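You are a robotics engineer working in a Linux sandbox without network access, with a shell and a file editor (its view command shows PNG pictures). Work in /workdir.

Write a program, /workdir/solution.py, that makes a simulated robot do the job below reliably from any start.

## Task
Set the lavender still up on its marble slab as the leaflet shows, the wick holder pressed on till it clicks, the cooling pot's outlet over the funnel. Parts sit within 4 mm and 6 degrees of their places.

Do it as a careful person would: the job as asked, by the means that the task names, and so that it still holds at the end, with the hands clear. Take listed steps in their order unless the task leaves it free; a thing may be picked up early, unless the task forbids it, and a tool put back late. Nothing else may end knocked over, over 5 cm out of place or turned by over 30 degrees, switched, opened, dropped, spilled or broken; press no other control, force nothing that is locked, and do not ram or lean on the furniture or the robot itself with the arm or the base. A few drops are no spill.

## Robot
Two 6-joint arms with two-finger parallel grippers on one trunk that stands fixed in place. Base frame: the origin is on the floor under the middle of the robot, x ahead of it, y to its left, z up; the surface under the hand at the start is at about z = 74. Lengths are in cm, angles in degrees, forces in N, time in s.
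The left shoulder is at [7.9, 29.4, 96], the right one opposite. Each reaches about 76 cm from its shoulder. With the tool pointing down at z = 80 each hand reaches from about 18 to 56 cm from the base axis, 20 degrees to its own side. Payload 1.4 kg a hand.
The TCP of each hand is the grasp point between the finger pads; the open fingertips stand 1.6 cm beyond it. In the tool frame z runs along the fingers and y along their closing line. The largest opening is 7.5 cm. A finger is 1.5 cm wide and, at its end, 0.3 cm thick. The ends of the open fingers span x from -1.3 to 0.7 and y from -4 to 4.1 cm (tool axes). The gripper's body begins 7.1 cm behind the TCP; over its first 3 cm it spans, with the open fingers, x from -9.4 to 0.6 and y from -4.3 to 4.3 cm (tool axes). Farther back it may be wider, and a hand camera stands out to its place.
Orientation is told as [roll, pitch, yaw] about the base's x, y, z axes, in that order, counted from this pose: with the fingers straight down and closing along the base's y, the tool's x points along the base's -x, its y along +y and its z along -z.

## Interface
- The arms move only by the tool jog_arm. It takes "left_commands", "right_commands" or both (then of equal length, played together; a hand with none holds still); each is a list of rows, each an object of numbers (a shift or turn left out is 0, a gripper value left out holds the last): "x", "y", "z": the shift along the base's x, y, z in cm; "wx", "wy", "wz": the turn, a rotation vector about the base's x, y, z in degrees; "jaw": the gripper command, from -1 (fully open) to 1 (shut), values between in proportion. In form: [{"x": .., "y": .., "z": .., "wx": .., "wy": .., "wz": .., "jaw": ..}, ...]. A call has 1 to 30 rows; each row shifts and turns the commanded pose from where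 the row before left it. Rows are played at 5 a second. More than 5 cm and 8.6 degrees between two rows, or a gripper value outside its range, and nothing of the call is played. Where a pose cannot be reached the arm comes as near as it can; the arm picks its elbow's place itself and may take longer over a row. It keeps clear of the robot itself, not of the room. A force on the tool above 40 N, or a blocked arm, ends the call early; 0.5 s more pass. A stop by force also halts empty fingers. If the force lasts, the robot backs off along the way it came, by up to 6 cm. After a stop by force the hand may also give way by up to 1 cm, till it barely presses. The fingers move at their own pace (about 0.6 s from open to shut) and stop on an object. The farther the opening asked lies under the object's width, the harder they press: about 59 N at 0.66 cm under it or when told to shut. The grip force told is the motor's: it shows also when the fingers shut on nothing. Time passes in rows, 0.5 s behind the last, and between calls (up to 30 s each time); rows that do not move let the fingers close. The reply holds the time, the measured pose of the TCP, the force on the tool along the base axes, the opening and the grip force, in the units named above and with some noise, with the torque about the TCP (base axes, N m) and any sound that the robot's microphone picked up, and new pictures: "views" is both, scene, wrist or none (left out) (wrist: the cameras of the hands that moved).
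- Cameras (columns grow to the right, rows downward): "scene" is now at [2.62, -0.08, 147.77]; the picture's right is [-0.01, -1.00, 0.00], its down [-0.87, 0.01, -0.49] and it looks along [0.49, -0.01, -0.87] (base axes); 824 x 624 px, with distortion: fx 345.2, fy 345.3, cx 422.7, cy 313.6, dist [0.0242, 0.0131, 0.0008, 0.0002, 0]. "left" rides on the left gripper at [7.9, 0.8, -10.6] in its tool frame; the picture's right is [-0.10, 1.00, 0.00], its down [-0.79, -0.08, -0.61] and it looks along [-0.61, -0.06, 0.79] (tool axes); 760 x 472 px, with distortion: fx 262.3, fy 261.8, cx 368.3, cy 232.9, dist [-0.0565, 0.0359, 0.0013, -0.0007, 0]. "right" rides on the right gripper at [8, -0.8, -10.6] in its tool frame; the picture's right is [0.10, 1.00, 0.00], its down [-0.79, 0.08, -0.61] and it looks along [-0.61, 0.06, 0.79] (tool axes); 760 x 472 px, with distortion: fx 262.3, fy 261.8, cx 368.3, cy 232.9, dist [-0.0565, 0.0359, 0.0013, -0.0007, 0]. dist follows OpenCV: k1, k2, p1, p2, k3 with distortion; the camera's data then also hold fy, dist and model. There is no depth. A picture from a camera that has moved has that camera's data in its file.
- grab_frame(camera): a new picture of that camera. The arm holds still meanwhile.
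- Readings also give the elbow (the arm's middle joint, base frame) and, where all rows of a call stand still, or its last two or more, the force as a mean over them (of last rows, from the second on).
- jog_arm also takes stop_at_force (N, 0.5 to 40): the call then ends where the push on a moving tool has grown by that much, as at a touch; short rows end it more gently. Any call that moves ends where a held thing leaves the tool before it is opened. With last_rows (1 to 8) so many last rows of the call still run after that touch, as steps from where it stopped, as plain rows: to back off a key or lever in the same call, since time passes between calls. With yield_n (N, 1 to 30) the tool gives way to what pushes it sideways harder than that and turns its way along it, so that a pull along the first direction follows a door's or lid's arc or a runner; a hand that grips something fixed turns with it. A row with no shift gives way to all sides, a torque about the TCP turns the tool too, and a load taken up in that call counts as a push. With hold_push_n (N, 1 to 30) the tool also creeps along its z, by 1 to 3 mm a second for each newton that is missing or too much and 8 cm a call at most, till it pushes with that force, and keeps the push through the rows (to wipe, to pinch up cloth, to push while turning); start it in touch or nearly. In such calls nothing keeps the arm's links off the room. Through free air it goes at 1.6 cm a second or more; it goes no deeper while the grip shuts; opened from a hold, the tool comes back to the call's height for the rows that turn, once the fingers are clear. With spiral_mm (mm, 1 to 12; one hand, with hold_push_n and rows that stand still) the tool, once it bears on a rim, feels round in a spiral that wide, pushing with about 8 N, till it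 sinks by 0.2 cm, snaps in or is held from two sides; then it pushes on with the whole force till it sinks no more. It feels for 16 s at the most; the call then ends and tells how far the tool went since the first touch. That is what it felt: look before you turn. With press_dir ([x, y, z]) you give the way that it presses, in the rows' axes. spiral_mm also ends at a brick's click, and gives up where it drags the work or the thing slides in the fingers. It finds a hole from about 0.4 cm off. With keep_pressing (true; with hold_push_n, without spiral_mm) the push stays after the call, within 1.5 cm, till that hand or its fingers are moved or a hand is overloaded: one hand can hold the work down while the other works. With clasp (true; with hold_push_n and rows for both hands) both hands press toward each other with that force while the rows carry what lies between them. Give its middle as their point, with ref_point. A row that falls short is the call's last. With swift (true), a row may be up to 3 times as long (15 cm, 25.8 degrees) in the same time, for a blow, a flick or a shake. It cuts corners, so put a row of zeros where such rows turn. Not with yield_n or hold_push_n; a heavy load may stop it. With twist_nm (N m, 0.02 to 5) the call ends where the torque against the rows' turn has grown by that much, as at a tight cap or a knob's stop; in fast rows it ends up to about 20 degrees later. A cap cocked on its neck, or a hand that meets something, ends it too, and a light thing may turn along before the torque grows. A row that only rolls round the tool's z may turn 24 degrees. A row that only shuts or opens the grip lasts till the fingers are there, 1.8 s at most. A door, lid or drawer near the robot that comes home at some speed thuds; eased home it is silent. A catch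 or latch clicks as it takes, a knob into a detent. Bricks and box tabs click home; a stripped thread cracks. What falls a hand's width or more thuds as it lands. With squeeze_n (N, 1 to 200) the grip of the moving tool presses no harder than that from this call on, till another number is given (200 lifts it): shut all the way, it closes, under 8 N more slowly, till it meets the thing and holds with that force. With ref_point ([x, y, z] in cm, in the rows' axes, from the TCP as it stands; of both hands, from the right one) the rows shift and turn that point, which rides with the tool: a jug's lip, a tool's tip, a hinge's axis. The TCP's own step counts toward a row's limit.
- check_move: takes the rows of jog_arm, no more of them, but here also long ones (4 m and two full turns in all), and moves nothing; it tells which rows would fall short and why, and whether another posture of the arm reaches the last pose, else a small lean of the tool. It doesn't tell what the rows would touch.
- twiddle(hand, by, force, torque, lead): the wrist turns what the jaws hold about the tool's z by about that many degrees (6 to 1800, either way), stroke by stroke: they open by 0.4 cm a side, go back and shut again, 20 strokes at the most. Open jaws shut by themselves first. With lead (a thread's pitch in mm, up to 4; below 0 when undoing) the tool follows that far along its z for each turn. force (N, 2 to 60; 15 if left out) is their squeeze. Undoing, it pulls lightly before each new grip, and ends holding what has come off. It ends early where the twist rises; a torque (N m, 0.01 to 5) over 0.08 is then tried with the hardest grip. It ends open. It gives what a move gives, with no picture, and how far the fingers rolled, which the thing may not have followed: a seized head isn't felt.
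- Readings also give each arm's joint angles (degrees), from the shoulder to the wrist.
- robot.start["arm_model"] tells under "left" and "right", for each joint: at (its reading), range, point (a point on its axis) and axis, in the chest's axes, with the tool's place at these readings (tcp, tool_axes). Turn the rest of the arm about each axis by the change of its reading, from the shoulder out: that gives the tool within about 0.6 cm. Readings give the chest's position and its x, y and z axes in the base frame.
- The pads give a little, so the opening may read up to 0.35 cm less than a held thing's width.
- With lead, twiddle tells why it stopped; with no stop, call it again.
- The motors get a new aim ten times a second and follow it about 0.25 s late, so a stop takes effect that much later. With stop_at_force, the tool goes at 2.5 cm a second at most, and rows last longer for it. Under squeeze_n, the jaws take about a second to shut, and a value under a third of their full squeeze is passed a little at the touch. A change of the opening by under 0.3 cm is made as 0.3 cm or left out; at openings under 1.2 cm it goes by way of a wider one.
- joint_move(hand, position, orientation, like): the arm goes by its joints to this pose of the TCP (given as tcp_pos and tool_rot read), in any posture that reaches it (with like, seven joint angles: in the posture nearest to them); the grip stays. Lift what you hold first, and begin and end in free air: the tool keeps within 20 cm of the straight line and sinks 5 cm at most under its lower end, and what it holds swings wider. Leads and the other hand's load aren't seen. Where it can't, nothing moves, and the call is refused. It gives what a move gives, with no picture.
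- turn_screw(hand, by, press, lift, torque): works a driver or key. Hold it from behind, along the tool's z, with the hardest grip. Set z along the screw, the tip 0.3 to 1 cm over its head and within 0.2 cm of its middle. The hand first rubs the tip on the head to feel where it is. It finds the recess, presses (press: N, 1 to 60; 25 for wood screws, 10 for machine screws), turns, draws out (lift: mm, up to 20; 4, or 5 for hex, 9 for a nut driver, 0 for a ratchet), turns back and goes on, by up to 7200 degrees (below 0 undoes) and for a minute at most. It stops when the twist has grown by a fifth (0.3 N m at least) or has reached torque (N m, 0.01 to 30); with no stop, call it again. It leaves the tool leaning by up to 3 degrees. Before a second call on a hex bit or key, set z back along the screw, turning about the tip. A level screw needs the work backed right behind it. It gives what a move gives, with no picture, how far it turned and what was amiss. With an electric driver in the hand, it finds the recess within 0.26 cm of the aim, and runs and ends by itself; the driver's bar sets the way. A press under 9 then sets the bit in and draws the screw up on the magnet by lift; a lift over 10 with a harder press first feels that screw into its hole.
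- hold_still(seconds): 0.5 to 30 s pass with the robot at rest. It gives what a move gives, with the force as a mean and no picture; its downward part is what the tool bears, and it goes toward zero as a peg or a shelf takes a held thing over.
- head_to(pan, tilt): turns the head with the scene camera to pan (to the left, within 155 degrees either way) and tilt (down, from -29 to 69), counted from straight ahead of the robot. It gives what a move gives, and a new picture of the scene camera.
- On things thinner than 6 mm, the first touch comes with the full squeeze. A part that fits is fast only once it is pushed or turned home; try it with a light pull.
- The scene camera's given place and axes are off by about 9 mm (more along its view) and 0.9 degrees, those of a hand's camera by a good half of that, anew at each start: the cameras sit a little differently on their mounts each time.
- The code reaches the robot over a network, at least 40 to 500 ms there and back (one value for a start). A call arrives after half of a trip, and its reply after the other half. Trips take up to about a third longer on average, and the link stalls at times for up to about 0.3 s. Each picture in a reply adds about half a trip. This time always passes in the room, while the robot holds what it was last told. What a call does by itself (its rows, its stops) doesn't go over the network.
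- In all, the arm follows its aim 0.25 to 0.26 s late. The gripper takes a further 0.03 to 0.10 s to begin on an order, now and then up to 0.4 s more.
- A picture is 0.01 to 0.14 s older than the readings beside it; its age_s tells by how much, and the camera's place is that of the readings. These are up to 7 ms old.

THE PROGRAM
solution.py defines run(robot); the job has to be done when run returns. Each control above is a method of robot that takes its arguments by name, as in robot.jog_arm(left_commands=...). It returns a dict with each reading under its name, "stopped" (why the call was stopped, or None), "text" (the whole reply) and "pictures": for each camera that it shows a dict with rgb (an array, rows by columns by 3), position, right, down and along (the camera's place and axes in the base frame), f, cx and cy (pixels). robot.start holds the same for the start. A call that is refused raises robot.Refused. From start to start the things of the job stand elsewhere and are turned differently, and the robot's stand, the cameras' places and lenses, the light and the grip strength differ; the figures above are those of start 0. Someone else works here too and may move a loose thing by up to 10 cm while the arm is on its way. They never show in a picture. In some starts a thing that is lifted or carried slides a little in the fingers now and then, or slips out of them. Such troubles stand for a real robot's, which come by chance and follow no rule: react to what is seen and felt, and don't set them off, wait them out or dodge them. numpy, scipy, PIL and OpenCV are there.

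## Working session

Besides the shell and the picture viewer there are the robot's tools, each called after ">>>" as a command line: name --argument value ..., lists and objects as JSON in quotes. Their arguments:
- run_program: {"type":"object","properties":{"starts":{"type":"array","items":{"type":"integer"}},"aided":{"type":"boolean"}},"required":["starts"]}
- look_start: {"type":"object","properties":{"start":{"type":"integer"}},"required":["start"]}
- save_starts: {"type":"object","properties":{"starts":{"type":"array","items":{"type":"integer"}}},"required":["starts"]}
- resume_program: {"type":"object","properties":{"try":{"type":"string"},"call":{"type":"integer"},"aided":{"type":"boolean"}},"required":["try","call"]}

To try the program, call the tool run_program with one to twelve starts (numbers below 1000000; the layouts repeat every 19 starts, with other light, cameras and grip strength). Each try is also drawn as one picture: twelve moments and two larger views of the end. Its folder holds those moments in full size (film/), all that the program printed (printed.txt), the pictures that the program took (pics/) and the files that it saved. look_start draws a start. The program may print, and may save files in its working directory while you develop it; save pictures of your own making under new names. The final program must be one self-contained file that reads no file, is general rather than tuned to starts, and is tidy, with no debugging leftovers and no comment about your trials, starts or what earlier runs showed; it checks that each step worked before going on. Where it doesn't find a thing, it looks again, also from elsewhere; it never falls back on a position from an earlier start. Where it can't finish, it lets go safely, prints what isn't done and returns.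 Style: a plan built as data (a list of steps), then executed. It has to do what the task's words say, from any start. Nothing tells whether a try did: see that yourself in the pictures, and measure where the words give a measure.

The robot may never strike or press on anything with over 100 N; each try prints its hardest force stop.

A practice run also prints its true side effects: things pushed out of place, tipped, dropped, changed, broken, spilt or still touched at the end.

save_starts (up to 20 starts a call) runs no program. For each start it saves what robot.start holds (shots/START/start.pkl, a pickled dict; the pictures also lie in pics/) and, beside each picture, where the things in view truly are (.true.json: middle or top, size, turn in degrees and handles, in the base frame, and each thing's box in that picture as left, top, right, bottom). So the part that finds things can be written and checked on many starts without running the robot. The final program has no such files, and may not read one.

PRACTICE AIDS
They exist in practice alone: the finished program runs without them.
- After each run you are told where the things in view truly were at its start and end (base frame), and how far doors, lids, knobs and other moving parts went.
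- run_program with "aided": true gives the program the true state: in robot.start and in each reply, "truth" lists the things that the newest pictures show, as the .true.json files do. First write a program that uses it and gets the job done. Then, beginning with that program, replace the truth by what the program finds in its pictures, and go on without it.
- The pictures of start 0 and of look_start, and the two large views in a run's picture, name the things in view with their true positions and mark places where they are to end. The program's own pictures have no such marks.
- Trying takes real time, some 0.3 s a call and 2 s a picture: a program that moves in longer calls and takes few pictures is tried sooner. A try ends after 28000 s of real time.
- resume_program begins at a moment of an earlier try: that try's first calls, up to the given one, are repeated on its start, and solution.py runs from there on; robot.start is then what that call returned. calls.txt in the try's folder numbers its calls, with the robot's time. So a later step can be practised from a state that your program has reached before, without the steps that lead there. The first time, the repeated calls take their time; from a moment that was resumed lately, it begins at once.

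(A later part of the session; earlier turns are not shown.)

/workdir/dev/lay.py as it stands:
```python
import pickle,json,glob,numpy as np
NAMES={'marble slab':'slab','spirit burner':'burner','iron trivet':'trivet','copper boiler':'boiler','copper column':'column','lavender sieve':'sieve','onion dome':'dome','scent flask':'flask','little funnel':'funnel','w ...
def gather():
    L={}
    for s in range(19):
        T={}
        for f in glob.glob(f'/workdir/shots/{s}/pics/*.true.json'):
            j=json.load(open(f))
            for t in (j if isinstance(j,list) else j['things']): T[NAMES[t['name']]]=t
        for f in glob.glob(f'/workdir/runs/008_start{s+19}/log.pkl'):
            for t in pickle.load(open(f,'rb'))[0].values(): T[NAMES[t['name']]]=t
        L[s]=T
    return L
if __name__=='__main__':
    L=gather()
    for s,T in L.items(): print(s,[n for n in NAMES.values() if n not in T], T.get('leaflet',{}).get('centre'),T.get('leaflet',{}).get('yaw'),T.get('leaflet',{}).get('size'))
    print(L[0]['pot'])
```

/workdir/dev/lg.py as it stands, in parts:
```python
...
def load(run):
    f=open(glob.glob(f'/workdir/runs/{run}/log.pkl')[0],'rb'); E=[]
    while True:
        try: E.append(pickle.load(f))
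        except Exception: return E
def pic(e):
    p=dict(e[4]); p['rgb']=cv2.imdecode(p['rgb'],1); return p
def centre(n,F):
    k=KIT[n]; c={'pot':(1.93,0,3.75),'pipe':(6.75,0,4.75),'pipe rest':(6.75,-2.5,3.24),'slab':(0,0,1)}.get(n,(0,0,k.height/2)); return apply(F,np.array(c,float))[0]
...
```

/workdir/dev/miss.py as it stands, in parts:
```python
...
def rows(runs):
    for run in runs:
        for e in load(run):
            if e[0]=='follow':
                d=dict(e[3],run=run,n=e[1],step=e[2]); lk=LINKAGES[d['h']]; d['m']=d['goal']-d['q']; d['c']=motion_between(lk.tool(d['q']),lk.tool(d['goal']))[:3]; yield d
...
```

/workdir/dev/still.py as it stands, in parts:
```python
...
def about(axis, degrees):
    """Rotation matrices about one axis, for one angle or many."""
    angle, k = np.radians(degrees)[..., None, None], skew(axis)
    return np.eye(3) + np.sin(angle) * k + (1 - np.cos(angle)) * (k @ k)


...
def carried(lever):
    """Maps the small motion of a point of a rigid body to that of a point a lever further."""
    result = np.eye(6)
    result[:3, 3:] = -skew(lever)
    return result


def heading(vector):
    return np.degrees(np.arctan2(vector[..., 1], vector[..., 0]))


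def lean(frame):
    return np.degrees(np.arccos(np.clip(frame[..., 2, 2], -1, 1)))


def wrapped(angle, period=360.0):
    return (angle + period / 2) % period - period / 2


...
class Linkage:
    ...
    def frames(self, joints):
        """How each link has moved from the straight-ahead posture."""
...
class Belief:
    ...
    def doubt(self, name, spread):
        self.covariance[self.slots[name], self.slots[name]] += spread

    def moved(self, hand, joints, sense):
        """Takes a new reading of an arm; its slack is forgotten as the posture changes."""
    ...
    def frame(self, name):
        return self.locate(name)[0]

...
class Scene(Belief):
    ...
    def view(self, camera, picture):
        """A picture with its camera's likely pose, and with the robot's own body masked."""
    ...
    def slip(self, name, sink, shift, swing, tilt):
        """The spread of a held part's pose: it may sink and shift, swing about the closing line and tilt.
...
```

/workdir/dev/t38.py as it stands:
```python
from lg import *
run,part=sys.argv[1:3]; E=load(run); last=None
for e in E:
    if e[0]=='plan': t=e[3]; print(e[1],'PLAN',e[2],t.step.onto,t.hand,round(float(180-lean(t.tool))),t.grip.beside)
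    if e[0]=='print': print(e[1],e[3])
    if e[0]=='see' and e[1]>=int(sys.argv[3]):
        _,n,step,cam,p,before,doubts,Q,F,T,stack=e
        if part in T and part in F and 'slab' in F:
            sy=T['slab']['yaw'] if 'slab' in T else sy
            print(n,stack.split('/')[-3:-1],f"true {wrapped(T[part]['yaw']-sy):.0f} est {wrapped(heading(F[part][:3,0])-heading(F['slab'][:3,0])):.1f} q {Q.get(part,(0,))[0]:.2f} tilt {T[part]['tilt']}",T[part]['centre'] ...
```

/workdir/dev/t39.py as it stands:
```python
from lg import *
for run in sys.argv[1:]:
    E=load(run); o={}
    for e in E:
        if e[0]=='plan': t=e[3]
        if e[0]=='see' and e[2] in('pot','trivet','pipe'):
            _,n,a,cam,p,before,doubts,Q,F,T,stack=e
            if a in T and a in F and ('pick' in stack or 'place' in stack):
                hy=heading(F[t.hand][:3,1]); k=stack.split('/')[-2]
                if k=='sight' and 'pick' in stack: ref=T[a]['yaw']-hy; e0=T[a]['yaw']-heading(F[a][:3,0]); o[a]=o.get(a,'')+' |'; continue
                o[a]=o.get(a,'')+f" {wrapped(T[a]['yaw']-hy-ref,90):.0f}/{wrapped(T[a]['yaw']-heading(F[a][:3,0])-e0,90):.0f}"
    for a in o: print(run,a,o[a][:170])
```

```bash
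cd /workdir/dev && export OMP_NUM_THREADS=1 OPENBLAS_NUM_THREADS=1; python t38.py 027_start42 pot 190 | head -70; python t39.py $(cd ../runs; ls -d 01[3-9]_*/log.pkl 020_*/log.pkl 027_*/log.pkl | cut -d/ -f1) 2>&1 | tail -50
```

```text
23 PLAN burner slab left 15 0.0
41 PLAN wick holder burner left 15 0.0
65 PLAN trivet slab left 15 -4.03
81 PLAN boiler trivet left 25 0.0
99 PLAN column boiler left 35 0.0
115 PLAN sieve column left 25 0.0
132 PLAN dome column left 35 0.0
147 PLAN flask slab right 15 0.0
163 PLAN funnel flask right 15 0.0
181 PLAN pedestal slab right 25 0.0
194 ['lower', 'watch'] true 155 est 154.0 q 0.00 tilt 0 [24.3, -22.9, 77.7]
197 ['place', 'sight'] true 155 est 154.0 q 0.00 tilt 0 [24.3, -22.9, 77.7]
197 PLAN pot pedestal right 0 3.27
199 ['pick', 'sight'] true 155 est 154.0 q 0.58 tilt 0 [24.3, -22.9, 77.7]
200 ['pick', 'sight'] true 155 est 154.0 q 0.61 tilt 0 [24.3, -22.9, 77.7]
203 ['pick', 'watch'] true 165 est 154.9 q 0.43 tilt 3 [24.2, -23.3, 82.4]
205 ['carry', 'watch'] true 10 est -0.6 q 0.45 tilt 4 [38.9, -5.9, 88.0]
206 ['lower', 'watch'] true 11 est -0.0 q 0.45 tilt 4 [38.8, -5.8, 86.5]
213 ['lower', 'watch'] true 11 est 0.1 q 0.47 tilt 3 [38.8, -5.5, 85.8]
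214 ['attempt', 'place'] true 11 est 0.1 q 0.46 tilt 3 [38.8, -5.5, 87.3]
215 ['lower', 'watch'] true 11 est 0.1 q 0.46 tilt 3 [38.8, -5.6, 86.7]
223 ['lower', 'watch'] true 11 est 0.0 q 0.49 tilt 3 [38.8, -5.5, 85.8]
224 ['attempt', 'place'] true 11 est 0.1 q 0.47 tilt 3 [39.0, -5.4, 87.3]
225 ['lower', 'watch'] true 11 est 0.0 q 0.45 tilt 3 [38.7, -5.7, 86.4]
231 ['lower', 'watch'] true 10 est -0.2 q 0.47 tilt 3 [38.8, -5.6, 85.8]
232 ['attempt', 'place'] true 10 est -0.3 q 0.47 tilt 3 [38.8, -5.6, 87.4]
232 Trouble with the pot: the pot does not go into its seat.
234 ['carry', 'watch'] true -28 est -36.6 q 0.56 tilt 4 [32.1, -24.6, 80.2]
235 ['lower', 'watch'] true -32 est -39.5 q 0.55 tilt 1 [32.1, -24.8, 78.8]
241 ['lower', 'watch'] true -32 est -39.6 q 0.57 tilt 1 [31.9, -24.8, 77.8]
244 ['place', 'sight'] true -32 est -39.6 q 0.59 tilt 0 [31.8, -24.8, 77.7]
244 PLAN pedestal slab right 15 0.0
246 ['pick', 'sight'] true -32 est -39.6 q 0.00 tilt 0 [31.8, -24.8, 77.7]
247 ['pick', 'sight'] true -32 est -39.6 q 0.00 tilt 0 [31.8, -24.8, 77.7]
251 ['pick', 'watch'] true -32 est -39.6 q 0.00 tilt 0 [31.8, -24.8, 77.7]
252 ['carry', 'watch'] true -32 est -39.6 q 0.00 tilt 0 [31.8, -24.8, 77.7]
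253 ['lower', 'watch'] true -32 est -39.6 q 0.00 tilt 0 [31.8, -24.8, 77.7]
258 ['lower', 'watch'] true -32 est -39.6 q 0.00 tilt 0 [31.8, -24.8, 77.7]
261 ['place', 'sight'] true -32 est -39.6 q 0.00 tilt 0 [31.8, -24.8, 77.7]
261 PLAN pot pedestal right 25 3.27
263 ['pick', 'sight'] true -32 est -39.6 q 0.52 tilt 0 [31.8, -24.8, 77.7]
264 ['pick', 'sight'] true -32 est -39.6 q 0.55 tilt 0 [31.8, -24.8, 77.7]
267 ['pick', 'watch'] true -31 est -39.5 q 0.54 tilt 1 [31.8, -24.8, 82.0]
268 ['carry', 'watch'] true 9 est 0.1 q 0.54 tilt 0 [38.7, -5.8, 88.1]
269 ['lower', 'watch'] true 9 est 0.1 q 0.52 tilt 0 [38.9, -5.7, 86.8]
275 ['lower', 'watch'] true 9 est 1.2 q 0.45 tilt 2 [39.0, -5.8, 85.6]
278 ['place', 'sight'] true 9 est 1.2 q 0.54 tilt 0 [39.0, -5.8, 85.5]
278 PLAN coil pot right 35 0.0
280 ['pick', 'sight'] true 9 est 1.2 q 0.33 tilt 0 [39.0, -5.8, 85.5]
281 ['pick', 'sight'] true 9 est 1.3 q 0.36 tilt 0 [39.0, -5.8, 85.5]
284 ['pick', 'watch'] true 9 est 1.3 q 0.29 tilt 0 [39.0, -5.8, 85.5]
285 ['carry', 'watch'] true 9 est 1.3 q 0.60 tilt 0 [39.0, -5.8, 85.5]
286 ['lower', 'watch'] true 9 est 1.3 q 0.67 tilt 0 [39.0, -5.8, 85.5]
295 ['lower', 'watch'] true 9 est 1.2 q 0.46 tilt 0 [39.0, -5.8, 85.5]
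298 ['place', 'sight'] true 9 est 1.3 q 0.48 tilt 0 [39.0, -5.7, 85.5]
298 PLAN pipe dome right 58 0.0
300 ['pick', 'sight'] true 9 est 1.3 q 0.00 tilt 0 [39.0, -5.7, 85.5]
301 ['pick', 'sight'] true 9 est 1.3 q 0.00 tilt 0 [39.0, -5.7, 85.5]
304 ['pick', 'watch'] true 9 est 1.3 q 0.00 tilt 0 [39.0, -5.7, 85.5]
305 ['carry', 'watch'] true 9 est 1.3 q 0.00 tilt 0 [39.0, -5.7, 85.5]
306 ['lower', 'watch'] true 9 est 1.3 q 0.00 tilt 0 [39.0, -5.7, 85.5]
314 ['lower', 'watch'] true 9 est 1.3 q 0.00 tilt 0 [39.0, -5.7, 85.5]
317 ['place', 'sight'] true 9 est 1.3 q 0.00 tilt 0 [39.0, -5.7, 85.5]
317 PLAN thermometer pipe right 42 0.0
319 ['pick', 'sight'] true 9 est 1.3 q 0.00 tilt 0 [39.0, -5.7, 85.5]
320 ['pick', 'sight'] true 9 est 1.3 q 0.00 tilt 0 [39.0, -5.7, 85.5]
326 ['pick', 'watch'] true 9 est 1.3 q 0.00 tilt 0 [39.0, -5.7, 85.5]
327 ['carry', 'watch'] true 9 est 1.3 q 0.00 tilt 0 [39.0, -5.7, 85.5]
328 ['lower', 'watch'] true 9 est 1.3 q 0.00 tilt 0 [39.0, -5.7, 85.5]
335 ['lower', 'watch'] true 9 est 1.3 q 0.00 tilt 0 [39.0, -5.7, 85.5]
013_start0 trivet  | | 1/-0 1/-0 2/0 2/0 2/0
013_start0 pot  | | 2/1 2/1 2/1 2/1 2/1
013_start0 pipe  | | -1/-1 -1/-1 -1/-0 -0/0 -1/-0
013_start1 trivet  | | 0/0 1/1 1/0 0/0 0/0
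013_start1 pot  | | 1/0 1/0 1/1 1/1 1/1
013_start1 pipe  | | -1/1 -1/1 -0/2 -0/2 -0/1
013_start3 trivet  | | -3/0 -3/1 -3/0 -3/0 -3/0
013_start5 trivet  | | -1/0 -1/1 -1/0 -2/-0 -1/1
019_start10 trivet  | | 2/1 2/0 2/0 2/0 2/0
019_start10 pot  | | 2/3 2/3 2/3 2/3 2/3 | | 10/2 9/2 10/2 10/3 10/2
019_start10 pipe  | | -0/0 -0/-0 -0/-0 -3/-2 -10/-10 -10/-10 -10/-10 | | | | | | |
019_start2 trivet  | | -2/-1 -2/-1 -2/-1 -2/-1 -2/-0
019_start3 trivet  | | -3/-3 -3/-3 -3/-3 -3/-3 -4/-3
019_start3 pot  | | 5/5 5/5 5/5 4/5 4/5
019_start3 pipe  | | 0/-0 0/-0 0/-0 1/0 0/-1
019_start5 trivet  | | -2/-1 -1/-0 -1/-0 -2/-0 -2/-0
027_start40 trivet  | | -2/-1 -1/-1 -2/-1 -1/0 -1/-0
027_start40 pot  | | -6/-2 | | 3/2 2/0 2/0 2/1 3/1
027_start40 pipe  | | -5/-5 -6/-0 -6/-0 -6/-0 -6/-0 -6/-0
027_start42 trivet  | | -5/-2 -5/-2 -5/-1 -5/-1 -5/-1
027_start42 pot  | | 9/9 10/10 10/10 10/10 10/10 10/10 10/10 10/10 10/10 9/9 9/9 10/8 9/7 9/7 10/7 | | 1/1 1/1 2/1 1/0 1/0
027_start42 pipe  | | 0/-0 0/0 -0/-0 -0/-0 -0/-0
```

```bash
cd /workdir/dev && cat sz.py sv.py t40.py; cat ../runs/027_start42/printed.txt
```

```text
from sv import *
def zoom(e,name,dots=True,n=370):
    sc=pickle.loads(e[5]); p=pic(e); v=View(p); F=e[8]; v.eye=F[e[3]]
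    if e[3]!='head': h=e[3].split()[0]; v.mask_fingers(F[h],sc.openings[h])
    im=overlay(v,KIT[name],F[name],[(KIT[m],F[m]) for m in F if m in KIT and m!=name],n,dots); cv2.putText(im,f'{e[1]} {e[7].get(name,(0,))[0]:.2f}',(5,18),0,.55,(255,255,0),1); return im
if __name__=='__main__':
    ims=[]
    for a in sys.argv[2:]:
        run,ns=a.split(':'); E=load(run)
        for n in ns.split(','):
            ims+=[zoom(e,sys.argv[1],'n' not in n) for e in E if e[0]=='see' and e[1]==int(n.rstrip('n'))]
    save('../pics/a.png',ims,4)
from lg import *
def draw(e,names=None,crop=None,k=1.0):
    p=pic(e); v=View(p); F=e[8]; v.eye=F[e[3]]; im=(255*(p['rgb']/255)**.75).astype('uint8'); im=cv2.resize(im,None,fx=k,fy=k,interpolation=cv2.INTER_CUBIC)
    if e[3]!='head': h=e[3].split()[0]; v.mask_fingers(F[h],pickle.loads(e[5]).openings[h])
    for n in F:
        if n in KIT and (names is None or n in names):
            o=Outline(v,KIT[n],F[n],[(KIT[m],F[m]) for m in F if m in KIT and m!=n])
            if len(o.rows):
                for q in o.drawn(F[n])[0]: cv2.circle(im,tuple(int(x) for x in ((q+.5)*k-.5)*16),12,(0,255,0),-1,cv2.LINE_AA,4)
    if crop: im=im[int(crop[1]*k):int(crop[3]*k),int(crop[0]*k):int(crop[2]*k)]
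    im=np.ascontiguousarray(im[::-1,::-1] if e[3]!='head' else im); cv2.putText(im,f'{e[1]} {e[2]}',(5,18),0,.55,(255,255,0),1); return im
if __name__=='__main__':
    ims=[]; C={}
    for a in sys.argv[1:]:
        run,ns=a.split(':'); E=load(run)
        for n in ns.split(','):
            for e in E:
                if e[0]=='see' and e[1]==int(n.rstrip('wn')): ims.append(cv2.resize(draw(e,() if 'n' in n else None),(560,420),interpolation=cv2.INTER_AREA) if 'w' in n or e[3]=='head' else draw(e,() if 'n' in n else None,crop=(168,40,568,340),k=1.4))
    save('../pics/a.png',ims,3 if len(ims)>4 else 2)
from lg import *
o={}
for run in sys.argv[1:]:
    E=load(run); seen=False
    for e in E:
        if e[0]=='plan': t=e[3]; seen=False
        if e[0]=='see':
            _,n,a,cam,p,before,doubts,Q,F,T,stack=e
            if a in T and a in F and 'lower/watch' in stack and not seen and 'set_down' not in stack:
                seen=True; o.setdefault(a,[]).append(f"{T[a]['tilt']}/{lean(F[a]):.0f}")
for a in o: print(a,*o[a])
[232] Trouble with the pot: the pot does not go into its seat.
[340] The still is set up.
calls 340 sim 782.3 real 2868
```

```bash
cd /workdir/dev && export OMP_NUM_THREADS=1 OPENBLAS_NUM_THREADS=1; python t31.py 027_start42 197 232 | cut -c1-190; python t40.py $(cd ../runs; ls -d 013_*/log.pkl 019_*/log.pkl 020_*/log.pkl 027_*/log.pkl | cut -d/ -f1); cat kitfit.py | head -40
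```

```text
197 release/glide  joints 123    want [-0.01 -0.    4.53] got [ 0.01 -0.06  4.52] res [ 0.06 -0.06  0.01] w 7.5
    see q 0.57 0.53 true [-2.5  -3.38  3.9 ] est [-2.39 -3.46  3.87] tilt 0/0.1 base 0/0.1
PLAN pot onto pedestal right cost 2.1 pitch 0
205 carry/go/trave joints 012345 want [19.86  4.69  5.82] got [19.73  4.59  5.92] res [-0.08 -0.11  0.42] w 0.6
    see q 0.45 0.21 true [-1.3  -1.66  9.1 ] est [-1.58 -1.66  9.29] tilt 4/0.5 base 0/0.1
206 glide          joints 012345 want [ 0.21  0.26 -1.45] got [ 0.03  0.16 -1.51] res [ 0.26 -0.21  0.56] w 0.6
    see q 0.45 0.18 true [-1.31 -1.52  7.6 ] est [-1.62 -1.48  7.78] tilt 4/0.7 base 0/0.1
207 poise/trim/tri joints 1234   want [ 0.25  0.15 -0.27] got [ 0.05  0.09 -0.29] res [0.02 0.03 0.4 ] w 0.6
208 poise/trim/tri joints 3      want [0.32 0.   0.  ] got [ 0.23 -0.06  0.02] res [-0.02  0.    0.19] w 0.6
209 poise/trim/tri joints 5      want [ 0.08  0.01 -0.  ] got [0.04 0.03 0.01] res [ 0.03 -0.07  0.12] w 0.6
210 sink/trim/trim joints 1      want [-0.14 -0.   -0.55] got [-0.13 -0.03 -0.49] res [-0.05 -0.05  0.06] w 0.6
211 sink/glide     joints 12345  want [ 0.02  0.08 -0.41] got [ 0.01  0.09 -0.05] res [-0.33 -0.38  0.62] w 0.6
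212 sink/glide     joints 012345 want [ 0.01 -0.01 -0.36] got [ 0.03 -0.04  0.02] res [-0.31 -0.4   0.57] w 0.6
    see q 0.47 0.25 true [-1.1 -1.3  6.9] est [-1.37 -1.24  7.  ] tilt 3/0.2 base 1/0.1
214 glide          joints 123    want [-0.   -0.    1.56] got [-0.06  0.    1.6 ] res [-0.13  0.08  0.06] w 0.6
    see q 0.46 0.32 true [-1.1 -1.3  8.4] est [-1.41 -1.25  8.5 ] tilt 3/0.2 base 0/0.1
215 glide          joints 01234  want [ 0.01 -0.1  -0.64] got [-0.01 -0.12 -0.64] res [ 0.07 -0.07  0.12] w 0.6
    see q 0.46 0.30 true [-1.17 -1.37  7.8 ] est [-1.44 -1.31  7.94] tilt 3/0.2 base 0/0.1
216 poise/trim/tri joints 1235   want [ 0.08 -0.   -0.4 ] got [ 0.06 -0.06 -0.39] res [ 0.27 -0.45  0.52] w 0.6
217 poise/trim/tri joints 5      want [ 0.07  0.01 -0.  ] got [ 0.04  0.01 -0.01] res [ 0.06 -0.06  0.09] w 0.6
218 poise/trim/tri joints 1      want [0.04 0.   0.18] got [ 0.   -0.01  0.04] res [ 0.26 -0.06  0.08] w 0.6
219 poise/trim/tri joints 5      want [ 0.03  0.   -0.  ] got [ 0.02  0.01 -0.01] res [ 0.03 -0.03 -0.01] w 0.6
220 sink/trim/trim joints 1      want [-0.13  0.   -0.52] got [-0.1   0.06 -0.52] res [ 0.04 -0.06  0.02] w 0.6
221 sink/glide     joints 012345 want [ 0.02 -0.05 -0.4 ] got [-0.03 -0.07 -0.02] res [-0.38 -0.33  0.62] w 0.6
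222 sink/glide     joints 012345 want [ 0.05  0.02 -0.36] got [ 0.07  0.06 -0.06] res [-0.14 -0.49  0.63] w 0.6
    see q 0.49 0.21 true [-1.09 -1.31  6.9 ] est [-1.39 -1.24  7.  ] tilt 3/0.1 base 1/0.1
224 glide          joints 123    want [-0.    0.    1.56] got [0.1  0.   1.66] res [ 0.4  -0.82  0.61] w 0.6
    see q 0.47 0.50 true [-0.88 -1.37  8.4 ] est [-1.19 -1.16  8.53] tilt 3/0.1 base 0/2.9
225 glide          joints 0123   want [-0.2  -0.07 -0.68] got [-0.32 -0.09 -1.01] res [ 0.14  0.57 -0.46] w 0.6
    see q 0.45 0.48 true [-1.3  -1.38  7.5 ] est [-1.56 -1.18  7.6 ] tilt 3/0.3 base 0/3.1
226 poise/trim/tri joints 5      want [ 0.11  0.02 -0.  ] got [ 0.08  0.03 -0.01] res [ 0.04 -0.05  0.11] w 0.6
227 sink/trim/trim joints 1235   want [-0.12 -0.01 -0.5 ] got [-0.05 -0.01 -0.39] res [-0.11 -0.1   0.01] w 0.6
228 sink/glide     joints 01235  want [-0.01  0.08 -0.51] got [ 0.08  0.21 -0.26] res [-0.36 -0.05  0.04] w 0.6
229 sink/glide     joints 015    want [-0.08  0.04 -0.31] got [-0.02  0.01  0.  ] res [-0.47 -0.02  0.03] w 0.6
230 sink/glide     joints 0145   want [-0.06  0.01 -0.3 ] got [ 0.03 -0.02  0.02] res [-0.56  0.08 -0.1 ] w 0.6
    see q 0.47 0.34 true [-1.1  -1.44  6.9 ] est [-1.45 -1.15  6.95] tilt 3/0.6 base 0/3.0
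232 glide          joints 123    want [-0.  -0.   1.6] got [-0.06 -0.04  1.77] res [-0.07 -0.31  0.49] w 0.6
    see q 0.47 0.53 true [-1.17 -1.37  8.5 ] est [-1.47 -1.18  8.59] tilt 3/0.5 base 0/3.1
PRINT Trouble with the pot: the pot does not go into its seat.
burner 1/0 1/0 1/0 0/0 1/0 0/0 1/0 0/0 0/0 1/0 1/1 1/1 2/0
wick holder 0/1 3/0 1/0 1/3 0/0 1/0 1/0 1/0 1/0 1/0 0/0 0/0
trivet 0/0 0/0 0/0 1/0 1/0 0/0 1/0 0/0 0/0 0/0
boiler 1/0 0/1 1/0 1/0 1/0 1/0 1/0 1/0 1/0 1/0
column 0/0 0/0 1/0 1/0 1/0 0/1 0/0 0/0 0/0 0/0 1/0
sieve 1/0 1/0 0/0 1/0 0/0 1/0 1/0 0/0 1/0 0/0
dome 1/0 1/1 1/0 1/0 1/0 0/1 1/0 1/1 0/0 0/1 1/0
flask 1/1 1/1 0/9 4/0 1/0 1/0 1/1 0/0 1/0 1/0 1/0 1/0 2/0 0/0 1/0 1/0 0/0 2/0 1/0 1/0
funnel 0/0 0/0 6/3 1/0 4/0 1/1 1/0 1/0 1/0 1/0 1/0 0/0 1/1 1/1 2/1 1/0 1/0 1/1 0/1 2/0 1/0 0/1 1/1 0/1 0/0 0/0
pedestal 0/0 0/0 1/0 1/0 1/0 0/0 0/0
pot 1/0 1/0 0/0 0/0 2/1 1/1 4/1 0/0
coil 1/0 1/1 0/0 1/0 2/1 0/0
pipe 1/2 1/0 0/0 1/1 1/0 1/0
thermometer 1/0 0/0 0/0 1/0 1/0
import os,re,sys,pickle,numpy as np,cv2
import still as S
from still import *
from lay import NAMES
from vis0 import save
np.set_printoptions(precision=2,suppress=True,linewidth=170)
TOK=re.compile(r'\b([rza])(\d+\.\d+)')
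class Spec:
    def __init__(s,name,text):
        s.name=name; s.text=text; s.keys=list(dict.fromkeys(m.group(0) for m in TOK.finditer(text))); s.x0=np.array([float(k[1:]) for k in s.keys]); s.x=s.x0.copy()
        s.code=compile(TOK.sub(lambda m:f'X[{s.keys.index(m.group(0))}]',text),'k','eval'); s.update()
    def shapes(s,x): return eval(s.code,dict(vars(S),X=x))
    def update(s): s.part=Part("",s.shapes(s.x)); s.pert=[s.shapes(s.x+1e-6*e) for e in np.eye(len(s.x))]
    def out(s): return s.name+': '+TOK.sub(lambda m:m.group(1)+'%.3f'%s.x[s.keys.index(m.group(0))],s.text)
def load(path): return {l.split(':')[0]:Spec(l.split(':')[0],l.split(':',1)[1].strip()) for l in open(path) if l.strip()}
def truth_frame(n,t):
    c=np.array(t['centre']); yaw=t['yaw']; z=t['foot_top_z'][0]
    if n=='pot': c=c-1.93*about(UP,yaw)[:,0]
    if n=='pipe': c=c-6.75*about(UP,yaw)[:,0]
    if n=='pipe rest': c=c-6.75*about(UP,yaw)[:,0]+2.5*about(UP,yaw)[:,1]
    return standing((c[0],c[1],z if n=='pipe' else 74.0),yaw)
def raw(shapes,eye,gap):
    return np.vstack([apply(s.frame,s.edges(local(s.frame,eye),gap)[:,:3]) for s in shapes])
def overlay(v,part,F,others=(),n=420,dots=True):
    c=apply(F,part.middle)[0]; half=part.radius*.95+.5
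    C=v.eye[:3,3]; z=unit(c-C); x=unit(np.cross(z,UP)); y=np.cross(z,x); g=np.linspace(-half,half,n); P=c+g[None,:,None]*x+g[:,None,None]*y
    im=cv2.remap(v.rgb,*v.pixels(P).astype(np.float32).transpose(2,0,1),cv2.INTER_CUBIC); im=(255*np.clip(im/max(np.percentile(im,98),100),0,1)**.7).astype('uint8')
    if dots:
        o=Outline(v,part,F,others); X=apply(F,o.rows[:,:3])-C; X=X*(norm(c-C)/(X@z))[:,None]
        for a,b in zip(X@x,X@y): cv2.circle(im,(int((a+half)/2/half*(n-1)*16),int((b+half)/2/half*(n-1)*16)),18,(0,255,0),-1,cv2.LINE_AA,4)
    return im
def views():
    V=[]
    for tagw,f in ((0.6,'v9.pkl'),(7.5,'v5.pkl')):
        for s,h,pic,Tc,T,tag in pickle.load(open(f,'rb')): V.append((s,h,pic,Tc,{NAMES[k]:truth_frame(NAMES[k],t) for k,t in T.items() if k in NAMES},NAMES.get(tag,tag),tagw))
    return V
def make(e,eye=None):
    v=View(e[2]); v.eye=e[3] if eye is None else eye; v.mask_fingers(v.eye@np.linalg.inv(MOUNTS[e[1]]),e[6]); v.free=cv2.erode(v.free,np.ones((5,5),np.uint8)); return v
```

```bash
cd /workdir/dev && export OMP_NUM_THREADS=1 OPENBLAS_NUM_THREADS=1; cat > rp.py <<'E'
"""offline replay of the sights of one transfer, from the last look before gripping"""
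from lg import *
def transfers(E,part):
    out=[]
    for e in E:
        if e[0]=='plan': t=e[3]; out.append((t,[]))
        if e[0]=='see' and out and ('pick' in e[10] or 'place' in e[10]): out[-1][1].append(e)
    return [(t,s) for t,s in out if t.step.part==part and any('watch' in e[10] for e in s)]
class Robot: pass
class FakeArm:
    def __init__(s,hand): s.hand=hand; s.opening=9; s.load=0
    def bear(s,*a,**k): pass
def replay(E,t,sees,grip_doubt,keep=None,verbose=True,limit=99):
    name=t.step.part; k=next(i for i,e in enumerate(sees) if 'watch' in e[10])
    sc=pickle.loads(sees[k][5]); job=S.Job.__new__(S.Job); job.scene=sc; job.transfer=t; job.done=[]; job.fallen={}
    grip_doubt(sc,name,t); rows=[]
    for i,e in enumerate(sees[k:k+limit]):
        old=pickle.loads(e[5]); h=t.hand; T=e[9]
        if i:
            sc.moved(h,*old.postures[h]); sc.openings=old.openings
            if 'watch' in e[10]:
                sc.doubt(name,sc.slip(name,.1,.035,.5,.3))
                if keep: keep(sc,name,t)
            elif not old.carriers[name]: break
        v=sc.view(e[3],pic(e)); fits=sc.see(v,e[3],*list(e[6].items())[0]) if e[6] else sc.see(v,e[3])
        F={n:sc.frame(n) for n in sc.things}; ref=t.step.onto if t.step.onto in T and 'place' in e[10] else None
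        if 'slab' in T: sy=T['slab']['yaw']
        else: sy=next(x[9]['slab']['yaw'] for x in E if x[0]=='see' and 'slab' in x[9])
        if name in T:
            W=about(UP,sy-heading(F['slab'][:3,0])); err=W@(centre(name,F[name])-centre(ref,F[ref]))-(np.array(T[name]['centre'])-T[ref]['centre']) if ref else np.zeros(3)
            ye=wrapped(heading(F[name][:3,0])-heading(F['slab'][:3,0])-T[name]['yaw']+sy,KIT[name].period or 1)
            rows.append((e[1],err,ye,T[name]['tilt'],lean(F[name]),fits[name].quality if name in fits else 0))
            if verbose: print(f"  {e[1]} {e[10].split('/')[-3]:6} err {err} yaw {ye:5.1f} tilt {T[name]['tilt']}/{lean(F[name]):.1f} q {rows[-1][-1]:.2f}",f"base q {fits[ref].quality:.2f}" if ref in fits else '')
    return rows
def twist(sc,name,deg):
    up=sc.frame(sc.carriers[name])[2,:3]; s=np.zeros((6,6)); s[3:,3:]=np.radians(deg)**2*np.outer(up,up); L=carried(sc.frames[name][:3,3]-PAD); return L@s@L.T
if __name__=='__main__':
    E=load(sys.argv[1])
    for t,sees in transfers(E,sys.argv[2]):
        for tw,ti in((0,0),(6,0),(6,2.5)):
            print('twist',tw,'tilt',ti)
            replay(E,t,sees,lambda sc,n,t:sc.doubt(n,twist(sc,n,tw)+sc.slip(n,0,0,ti,ti)),limit=4)
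E
python rp.py 027_start42 pot
```

```text
twist 0 tilt 0
  203 pick   err [0. 0. 0.] yaw -10.1 tilt 3/0.4 q 0.43 
  205 carry  err [-0.26 -0.18  0.19] yaw -10.6 tilt 4/0.5 q 0.45 base q 0.22
  206 lower  err [-0.3  -0.18  0.18] yaw -11.0 tilt 4/0.8 q 0.45 base q 0.18
  213 lower  err [-0.28 -0.15  0.1 ] yaw -10.9 tilt 3/0.2 q 0.47 base q 0.26
twist 6 tilt 0
  203 pick   err [0. 0. 0.] yaw  -5.2 tilt 3/0.4 q 0.47 
  205 carry  err [-0.1  -0.15  0.15] yaw  -5.5 tilt 4/0.6 q 0.47 base q 0.26
  206 lower  err [-0.14 -0.16  0.15] yaw  -5.9 tilt 4/0.8 q 0.47 base q 0.18
  213 lower  err [-0.11 -0.13  0.08] yaw  -5.8 tilt 3/0.2 q 0.49 base q 0.25
twist 6 tilt 2.5
  203 pick   err [0. 0. 0.] yaw  -5.2 tilt 3/0.6 q 0.48 
  205 carry  err [-0.1  -0.16  0.15] yaw  -5.5 tilt 4/0.5 q 0.47 base q 0.26
  206 lower  err [-0.14 -0.16  0.15] yaw  -5.9 tilt 4/0.7 q 0.47 base q 0.19
  213 lower  err [-0.11 -0.13  0.08] yaw  -5.8 tilt 3/0.3 q 0.49 base q 0.25
twist 0 tilt 0
  267 pick   err [0. 0. 0.] yaw  -8.5 tilt 1/1.0 q 0.54 
  268 carry  err [-0.28 -0.1   0.05] yaw  -8.9 tilt 0/0.3 q 0.54 base q 0.53
  269 lower  err [-0.35 -0.06  0.03] yaw  -8.9 tilt 0/0.2 q 0.52 base q 0.58
  275 lower  err [-0.28  0.05  0.06] yaw  -7.8 tilt 2/1.7 q 0.45 base q 0.25
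twist 6 tilt 0
  267 pick   err [0. 0. 0.] yaw  -6.6 tilt 1/1.0 q 0.55 
  268 carry  err [-0.2  -0.1   0.03] yaw  -7.0 tilt 0/0.4 q 0.54 base q 0.54
  269 lower  err [-0.28 -0.06  0.02] yaw  -7.0 tilt 0/0.2 q 0.53 base q 0.58
  275 lower  err [-0.18  0.05  0.05] yaw  -5.4 tilt 2/1.7 q 0.47 base q 0.24
twist 6 tilt 2.5
  267 pick   err [0. 0. 0.] yaw  -6.6 tilt 1/1.5 q 0.55 
  268 carry  err [-0.2  -0.09  0.02] yaw  -7.0 tilt 0/0.4 q 0.55 base q 0.54
  269 lower  err [-0.28 -0.06  0.01] yaw  -7.0 tilt 0/0.3 q 0.53 base q 0.58
  275 lower  err [-0.34  0.03  0.29] yaw  -7.0 tilt 2/0.3 q 0.29 base q 0.25
```

```bash
cd /workdir/dev && export OMP_NUM_THREADS=1 OPENBLAS_NUM_THREADS=1; python sz.py pot 027_start42:200,203,203n,206,267,267n,269,278
```

```text
(no output)
```

View /workdir/pics/a.png

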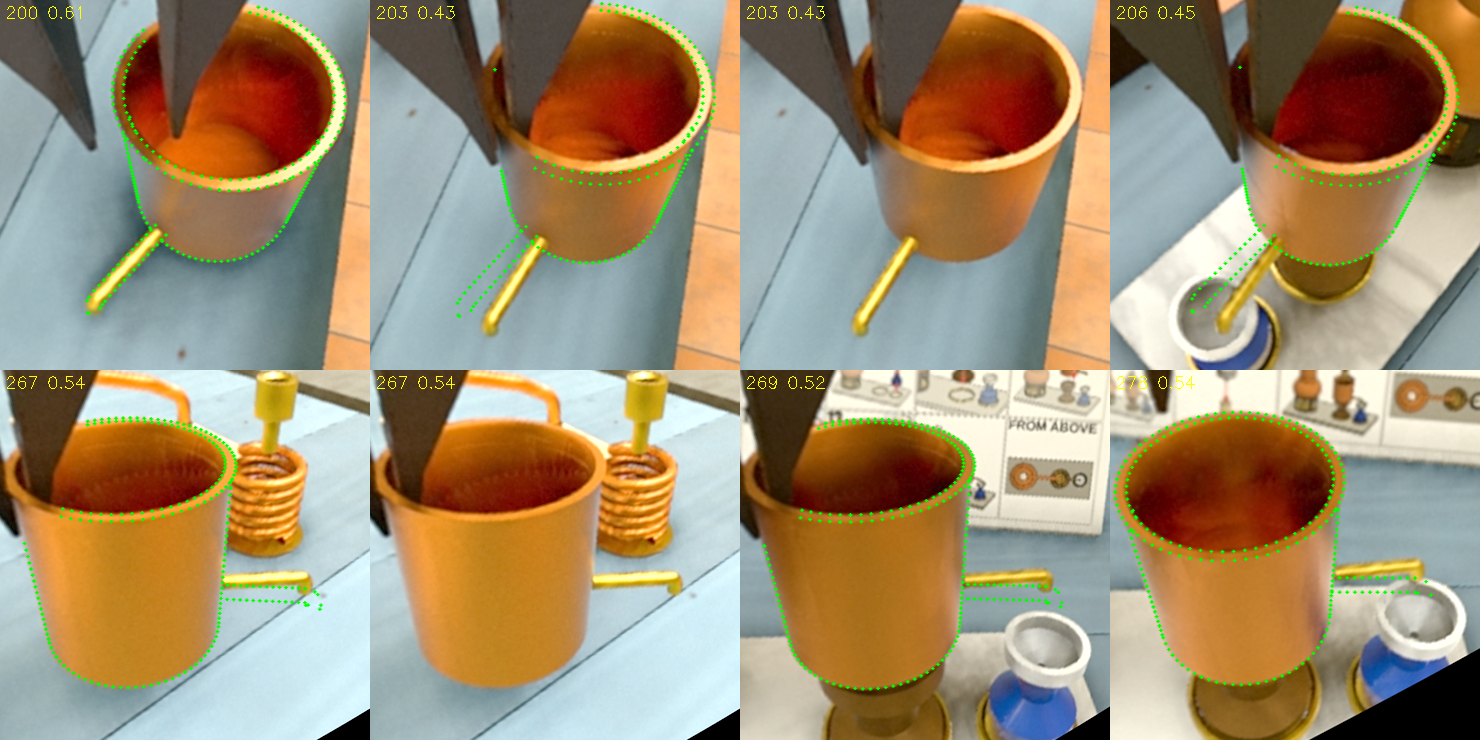

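```bash
cd /workdir/dev && export OMP_NUM_THREADS=1 OPENBLAS_NUM_THREADS=1; cp -r src src_v5; python lg.py 027_start48 20 50 | grep -v "^[0-9]" | cut -c1-220;  python lg.py 027_start44 20 75 | grep -v "^[0-9]" | cut -c1-220; python sv.py 027_start48:30w,32w,33w,34w
```

```text
   see21 tri27 boi31 sie37 dom16 col27 bur28 wic47
   see23 sla56 ped46 coi32 tri32 boi34 fun37
PLAN burner onto slab left cost 1.1 pitch 25
   see27 bur37 | true-sla [-2.8 54.2  0.6] err [0.26 0.94 0.  ] tilt 0/0.0
   see28 bur36 | true-sla [-2.8 54.2  0.6] err [0.25 0.91 0.  ] tilt 0/0.0
   load 0.51
   see32 bur43 | true-sla [-2.5 54.2  5. ] err [ 0.15  0.97 -0.03] tilt 1/0.3
   load 0.63
   see33 sla28/7 pot23 ped34/8 fla30 fun26 wic21/7 bur50 | true-sla [-0.4 10.3  4.6] err [ 0.16 -0.52 -0.42] tilt 1/0.1
   load 0.63
   see34 sla27 pot28 ped30 fla28 fun42 wic7 bur47 | true-sla [-0.5  9.8  3.6] err [ 0.1  -0.53 -0.4 ] tilt 1/0.5
   see42 sla28 pot14 ped31 fla26 wic10 bur59 | true-sla [-0.7  9.8  2.6] err [ 0.09 -0.55 -0.39] tilt 0/0.2
   see45 sla31/7 pot30 ped40 coi29 fla31 wic6 bur36 | true-sla [-0.6  9.6  2.3] err [ 0.22 -0.4  -0.35] tilt 10/7.5
PLAN burner onto slab right cost 1.2 pitch 25
   see49 sla35/7 tri31 boi15 dom11 wic39 bur41 | true-sla [-0.6  9.6  2.3] err [ 0.14  0.54 -0.19] tilt 10/7.7
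   see50 tri35 boi23 dom12 wic38 bur43 | true-sla [-0.6  9.6  2.3] err [ 0.12  0.44 -0.07] tilt 10/7.7
   see21 sla52 boi31 tri30 sie38 dom16 col19 bur30
   see23 sla53 pip42 pot27 boi42 fla27 the50
PLAN burner onto slab left cost 1.6 pitch 42
   see27 sla42/10 tri24/9 sie22 pip23 boi27 dom21 pip12 col21 pot15 coi18 ped18 fla48 wic26 bur5 | true-sla [-7.4 57.7  0.6] err [-2.96 -7.15 -0.  ] tilt 0/0.0
PRINT Trouble with the burner: the burner is not where it should be.
   see32 lea64 sla62 pip69 pip55 pot46 coi51 tri64 boi54 ped62 sie48 dom50 col50 fla46 bur55 fun54 the36 wic53 | true-sla [-7.4 57.7  0.6] err [-0.16  0.17 -0.  ] tilt 0/0.0
PLAN burner onto slab left cost 1.6 pitch 42
   see34 bur34 | true-sla [-7.4 57.7  0.6] err [-0.05  1.27  0.  ] tilt 0/0.0
   see35 bur41 | true-sla [-7.4 57.7  0.6] err [-0.01  1.04  0.01] tilt 0/0.0
   load 0.80
   see38 bur45 | true-sla [-7.4 57.7  4.8] err [0.25 0.93 0.32] tilt 0/0.3
   load 0.76
   see39 sla50 pip69 pot36 coi25 ped47 the55 bur59 | true-sla [ 8.4 -3.2  5.1] err [ 0.28 -0.32 -0.12] tilt 1/0.4
   load 0.62
   see40 sla45 pip64 pot33 coi34 ped48 the63 bur56 | true-sla [ 8.2 -3.8  3.7] err [ 0.27 -0.29 -0.11] tilt 1/0.6
   see47 sla54 pip46 pot51 coi44 ped49 the58 bur56 | true-sla [ 8.2 -3.9  2.4] err [ 0.35 -0.28 -0.11] tilt 1/0.6
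   see49 sla53 pip67 pot39 coi31 ped52 the61 bur52 | true-sla [ 8.  -3.8  3.4] err [ 0.3  -0.24 -0.01] tilt 0/0.2
   see54 sla54 pip44 pot61 coi38 ped46 the57 bur57 | true-sla [ 8.4 -3.9  2.2] err [ 0.18 -0.25 -0.1 ] tilt 1/0.9
   see57 sla62 pip54 pot40 pip29 coi43 ped36 the50 fun26 bur49 | true-sla [ 8.4 -3.9  2. ] err [ 0.06 -0.12 -0.05] tilt 0/0.1
PLAN wick holder onto burner left cost 2.0 pitch 42
   see59 tri24 boi27 sie32 dom45 col38 wic56 | true-sla [-5.9 27.  -0.1] err [0.19 0.53 0.05] tilt 0/0.0
   see60 tri42/11 boi52 sie48 dom35 col53 wic40 | true-sla [-5.9 27.  -0.1] err [0.1  0.3  0.04] tilt 0/0.0
   load 0.04
   see63 tri41 boi46 sie20 col37 wic31 | true-sla [-5.9 27.   4.4] err [ 0.07  0.29 -0.02] tilt 0/0.1
   load 0.25
   see64 sla64 pip65 pip32 bur50 coi42 ped39 the52 wic35 | true-bur [0.1 0.7 4.8] err [ 0.09 -0.01  0.02] tilt 0/0.3
   load 0.16
   see65 sla58 pip58 pip37 bur52 coi41 ped42 the56 wic37 | true-bur [-0.1  0.   3.3] err [ 0.09  0.01 -0.02] tilt 0/0.2
   see73 sla57 pip61 pip46 bur39 coi41 ped37 the55 wic36 | true-bur [0.  0.  2.4] err [ 0.1  -0.07 -0.02] tilt 1/0.5
```

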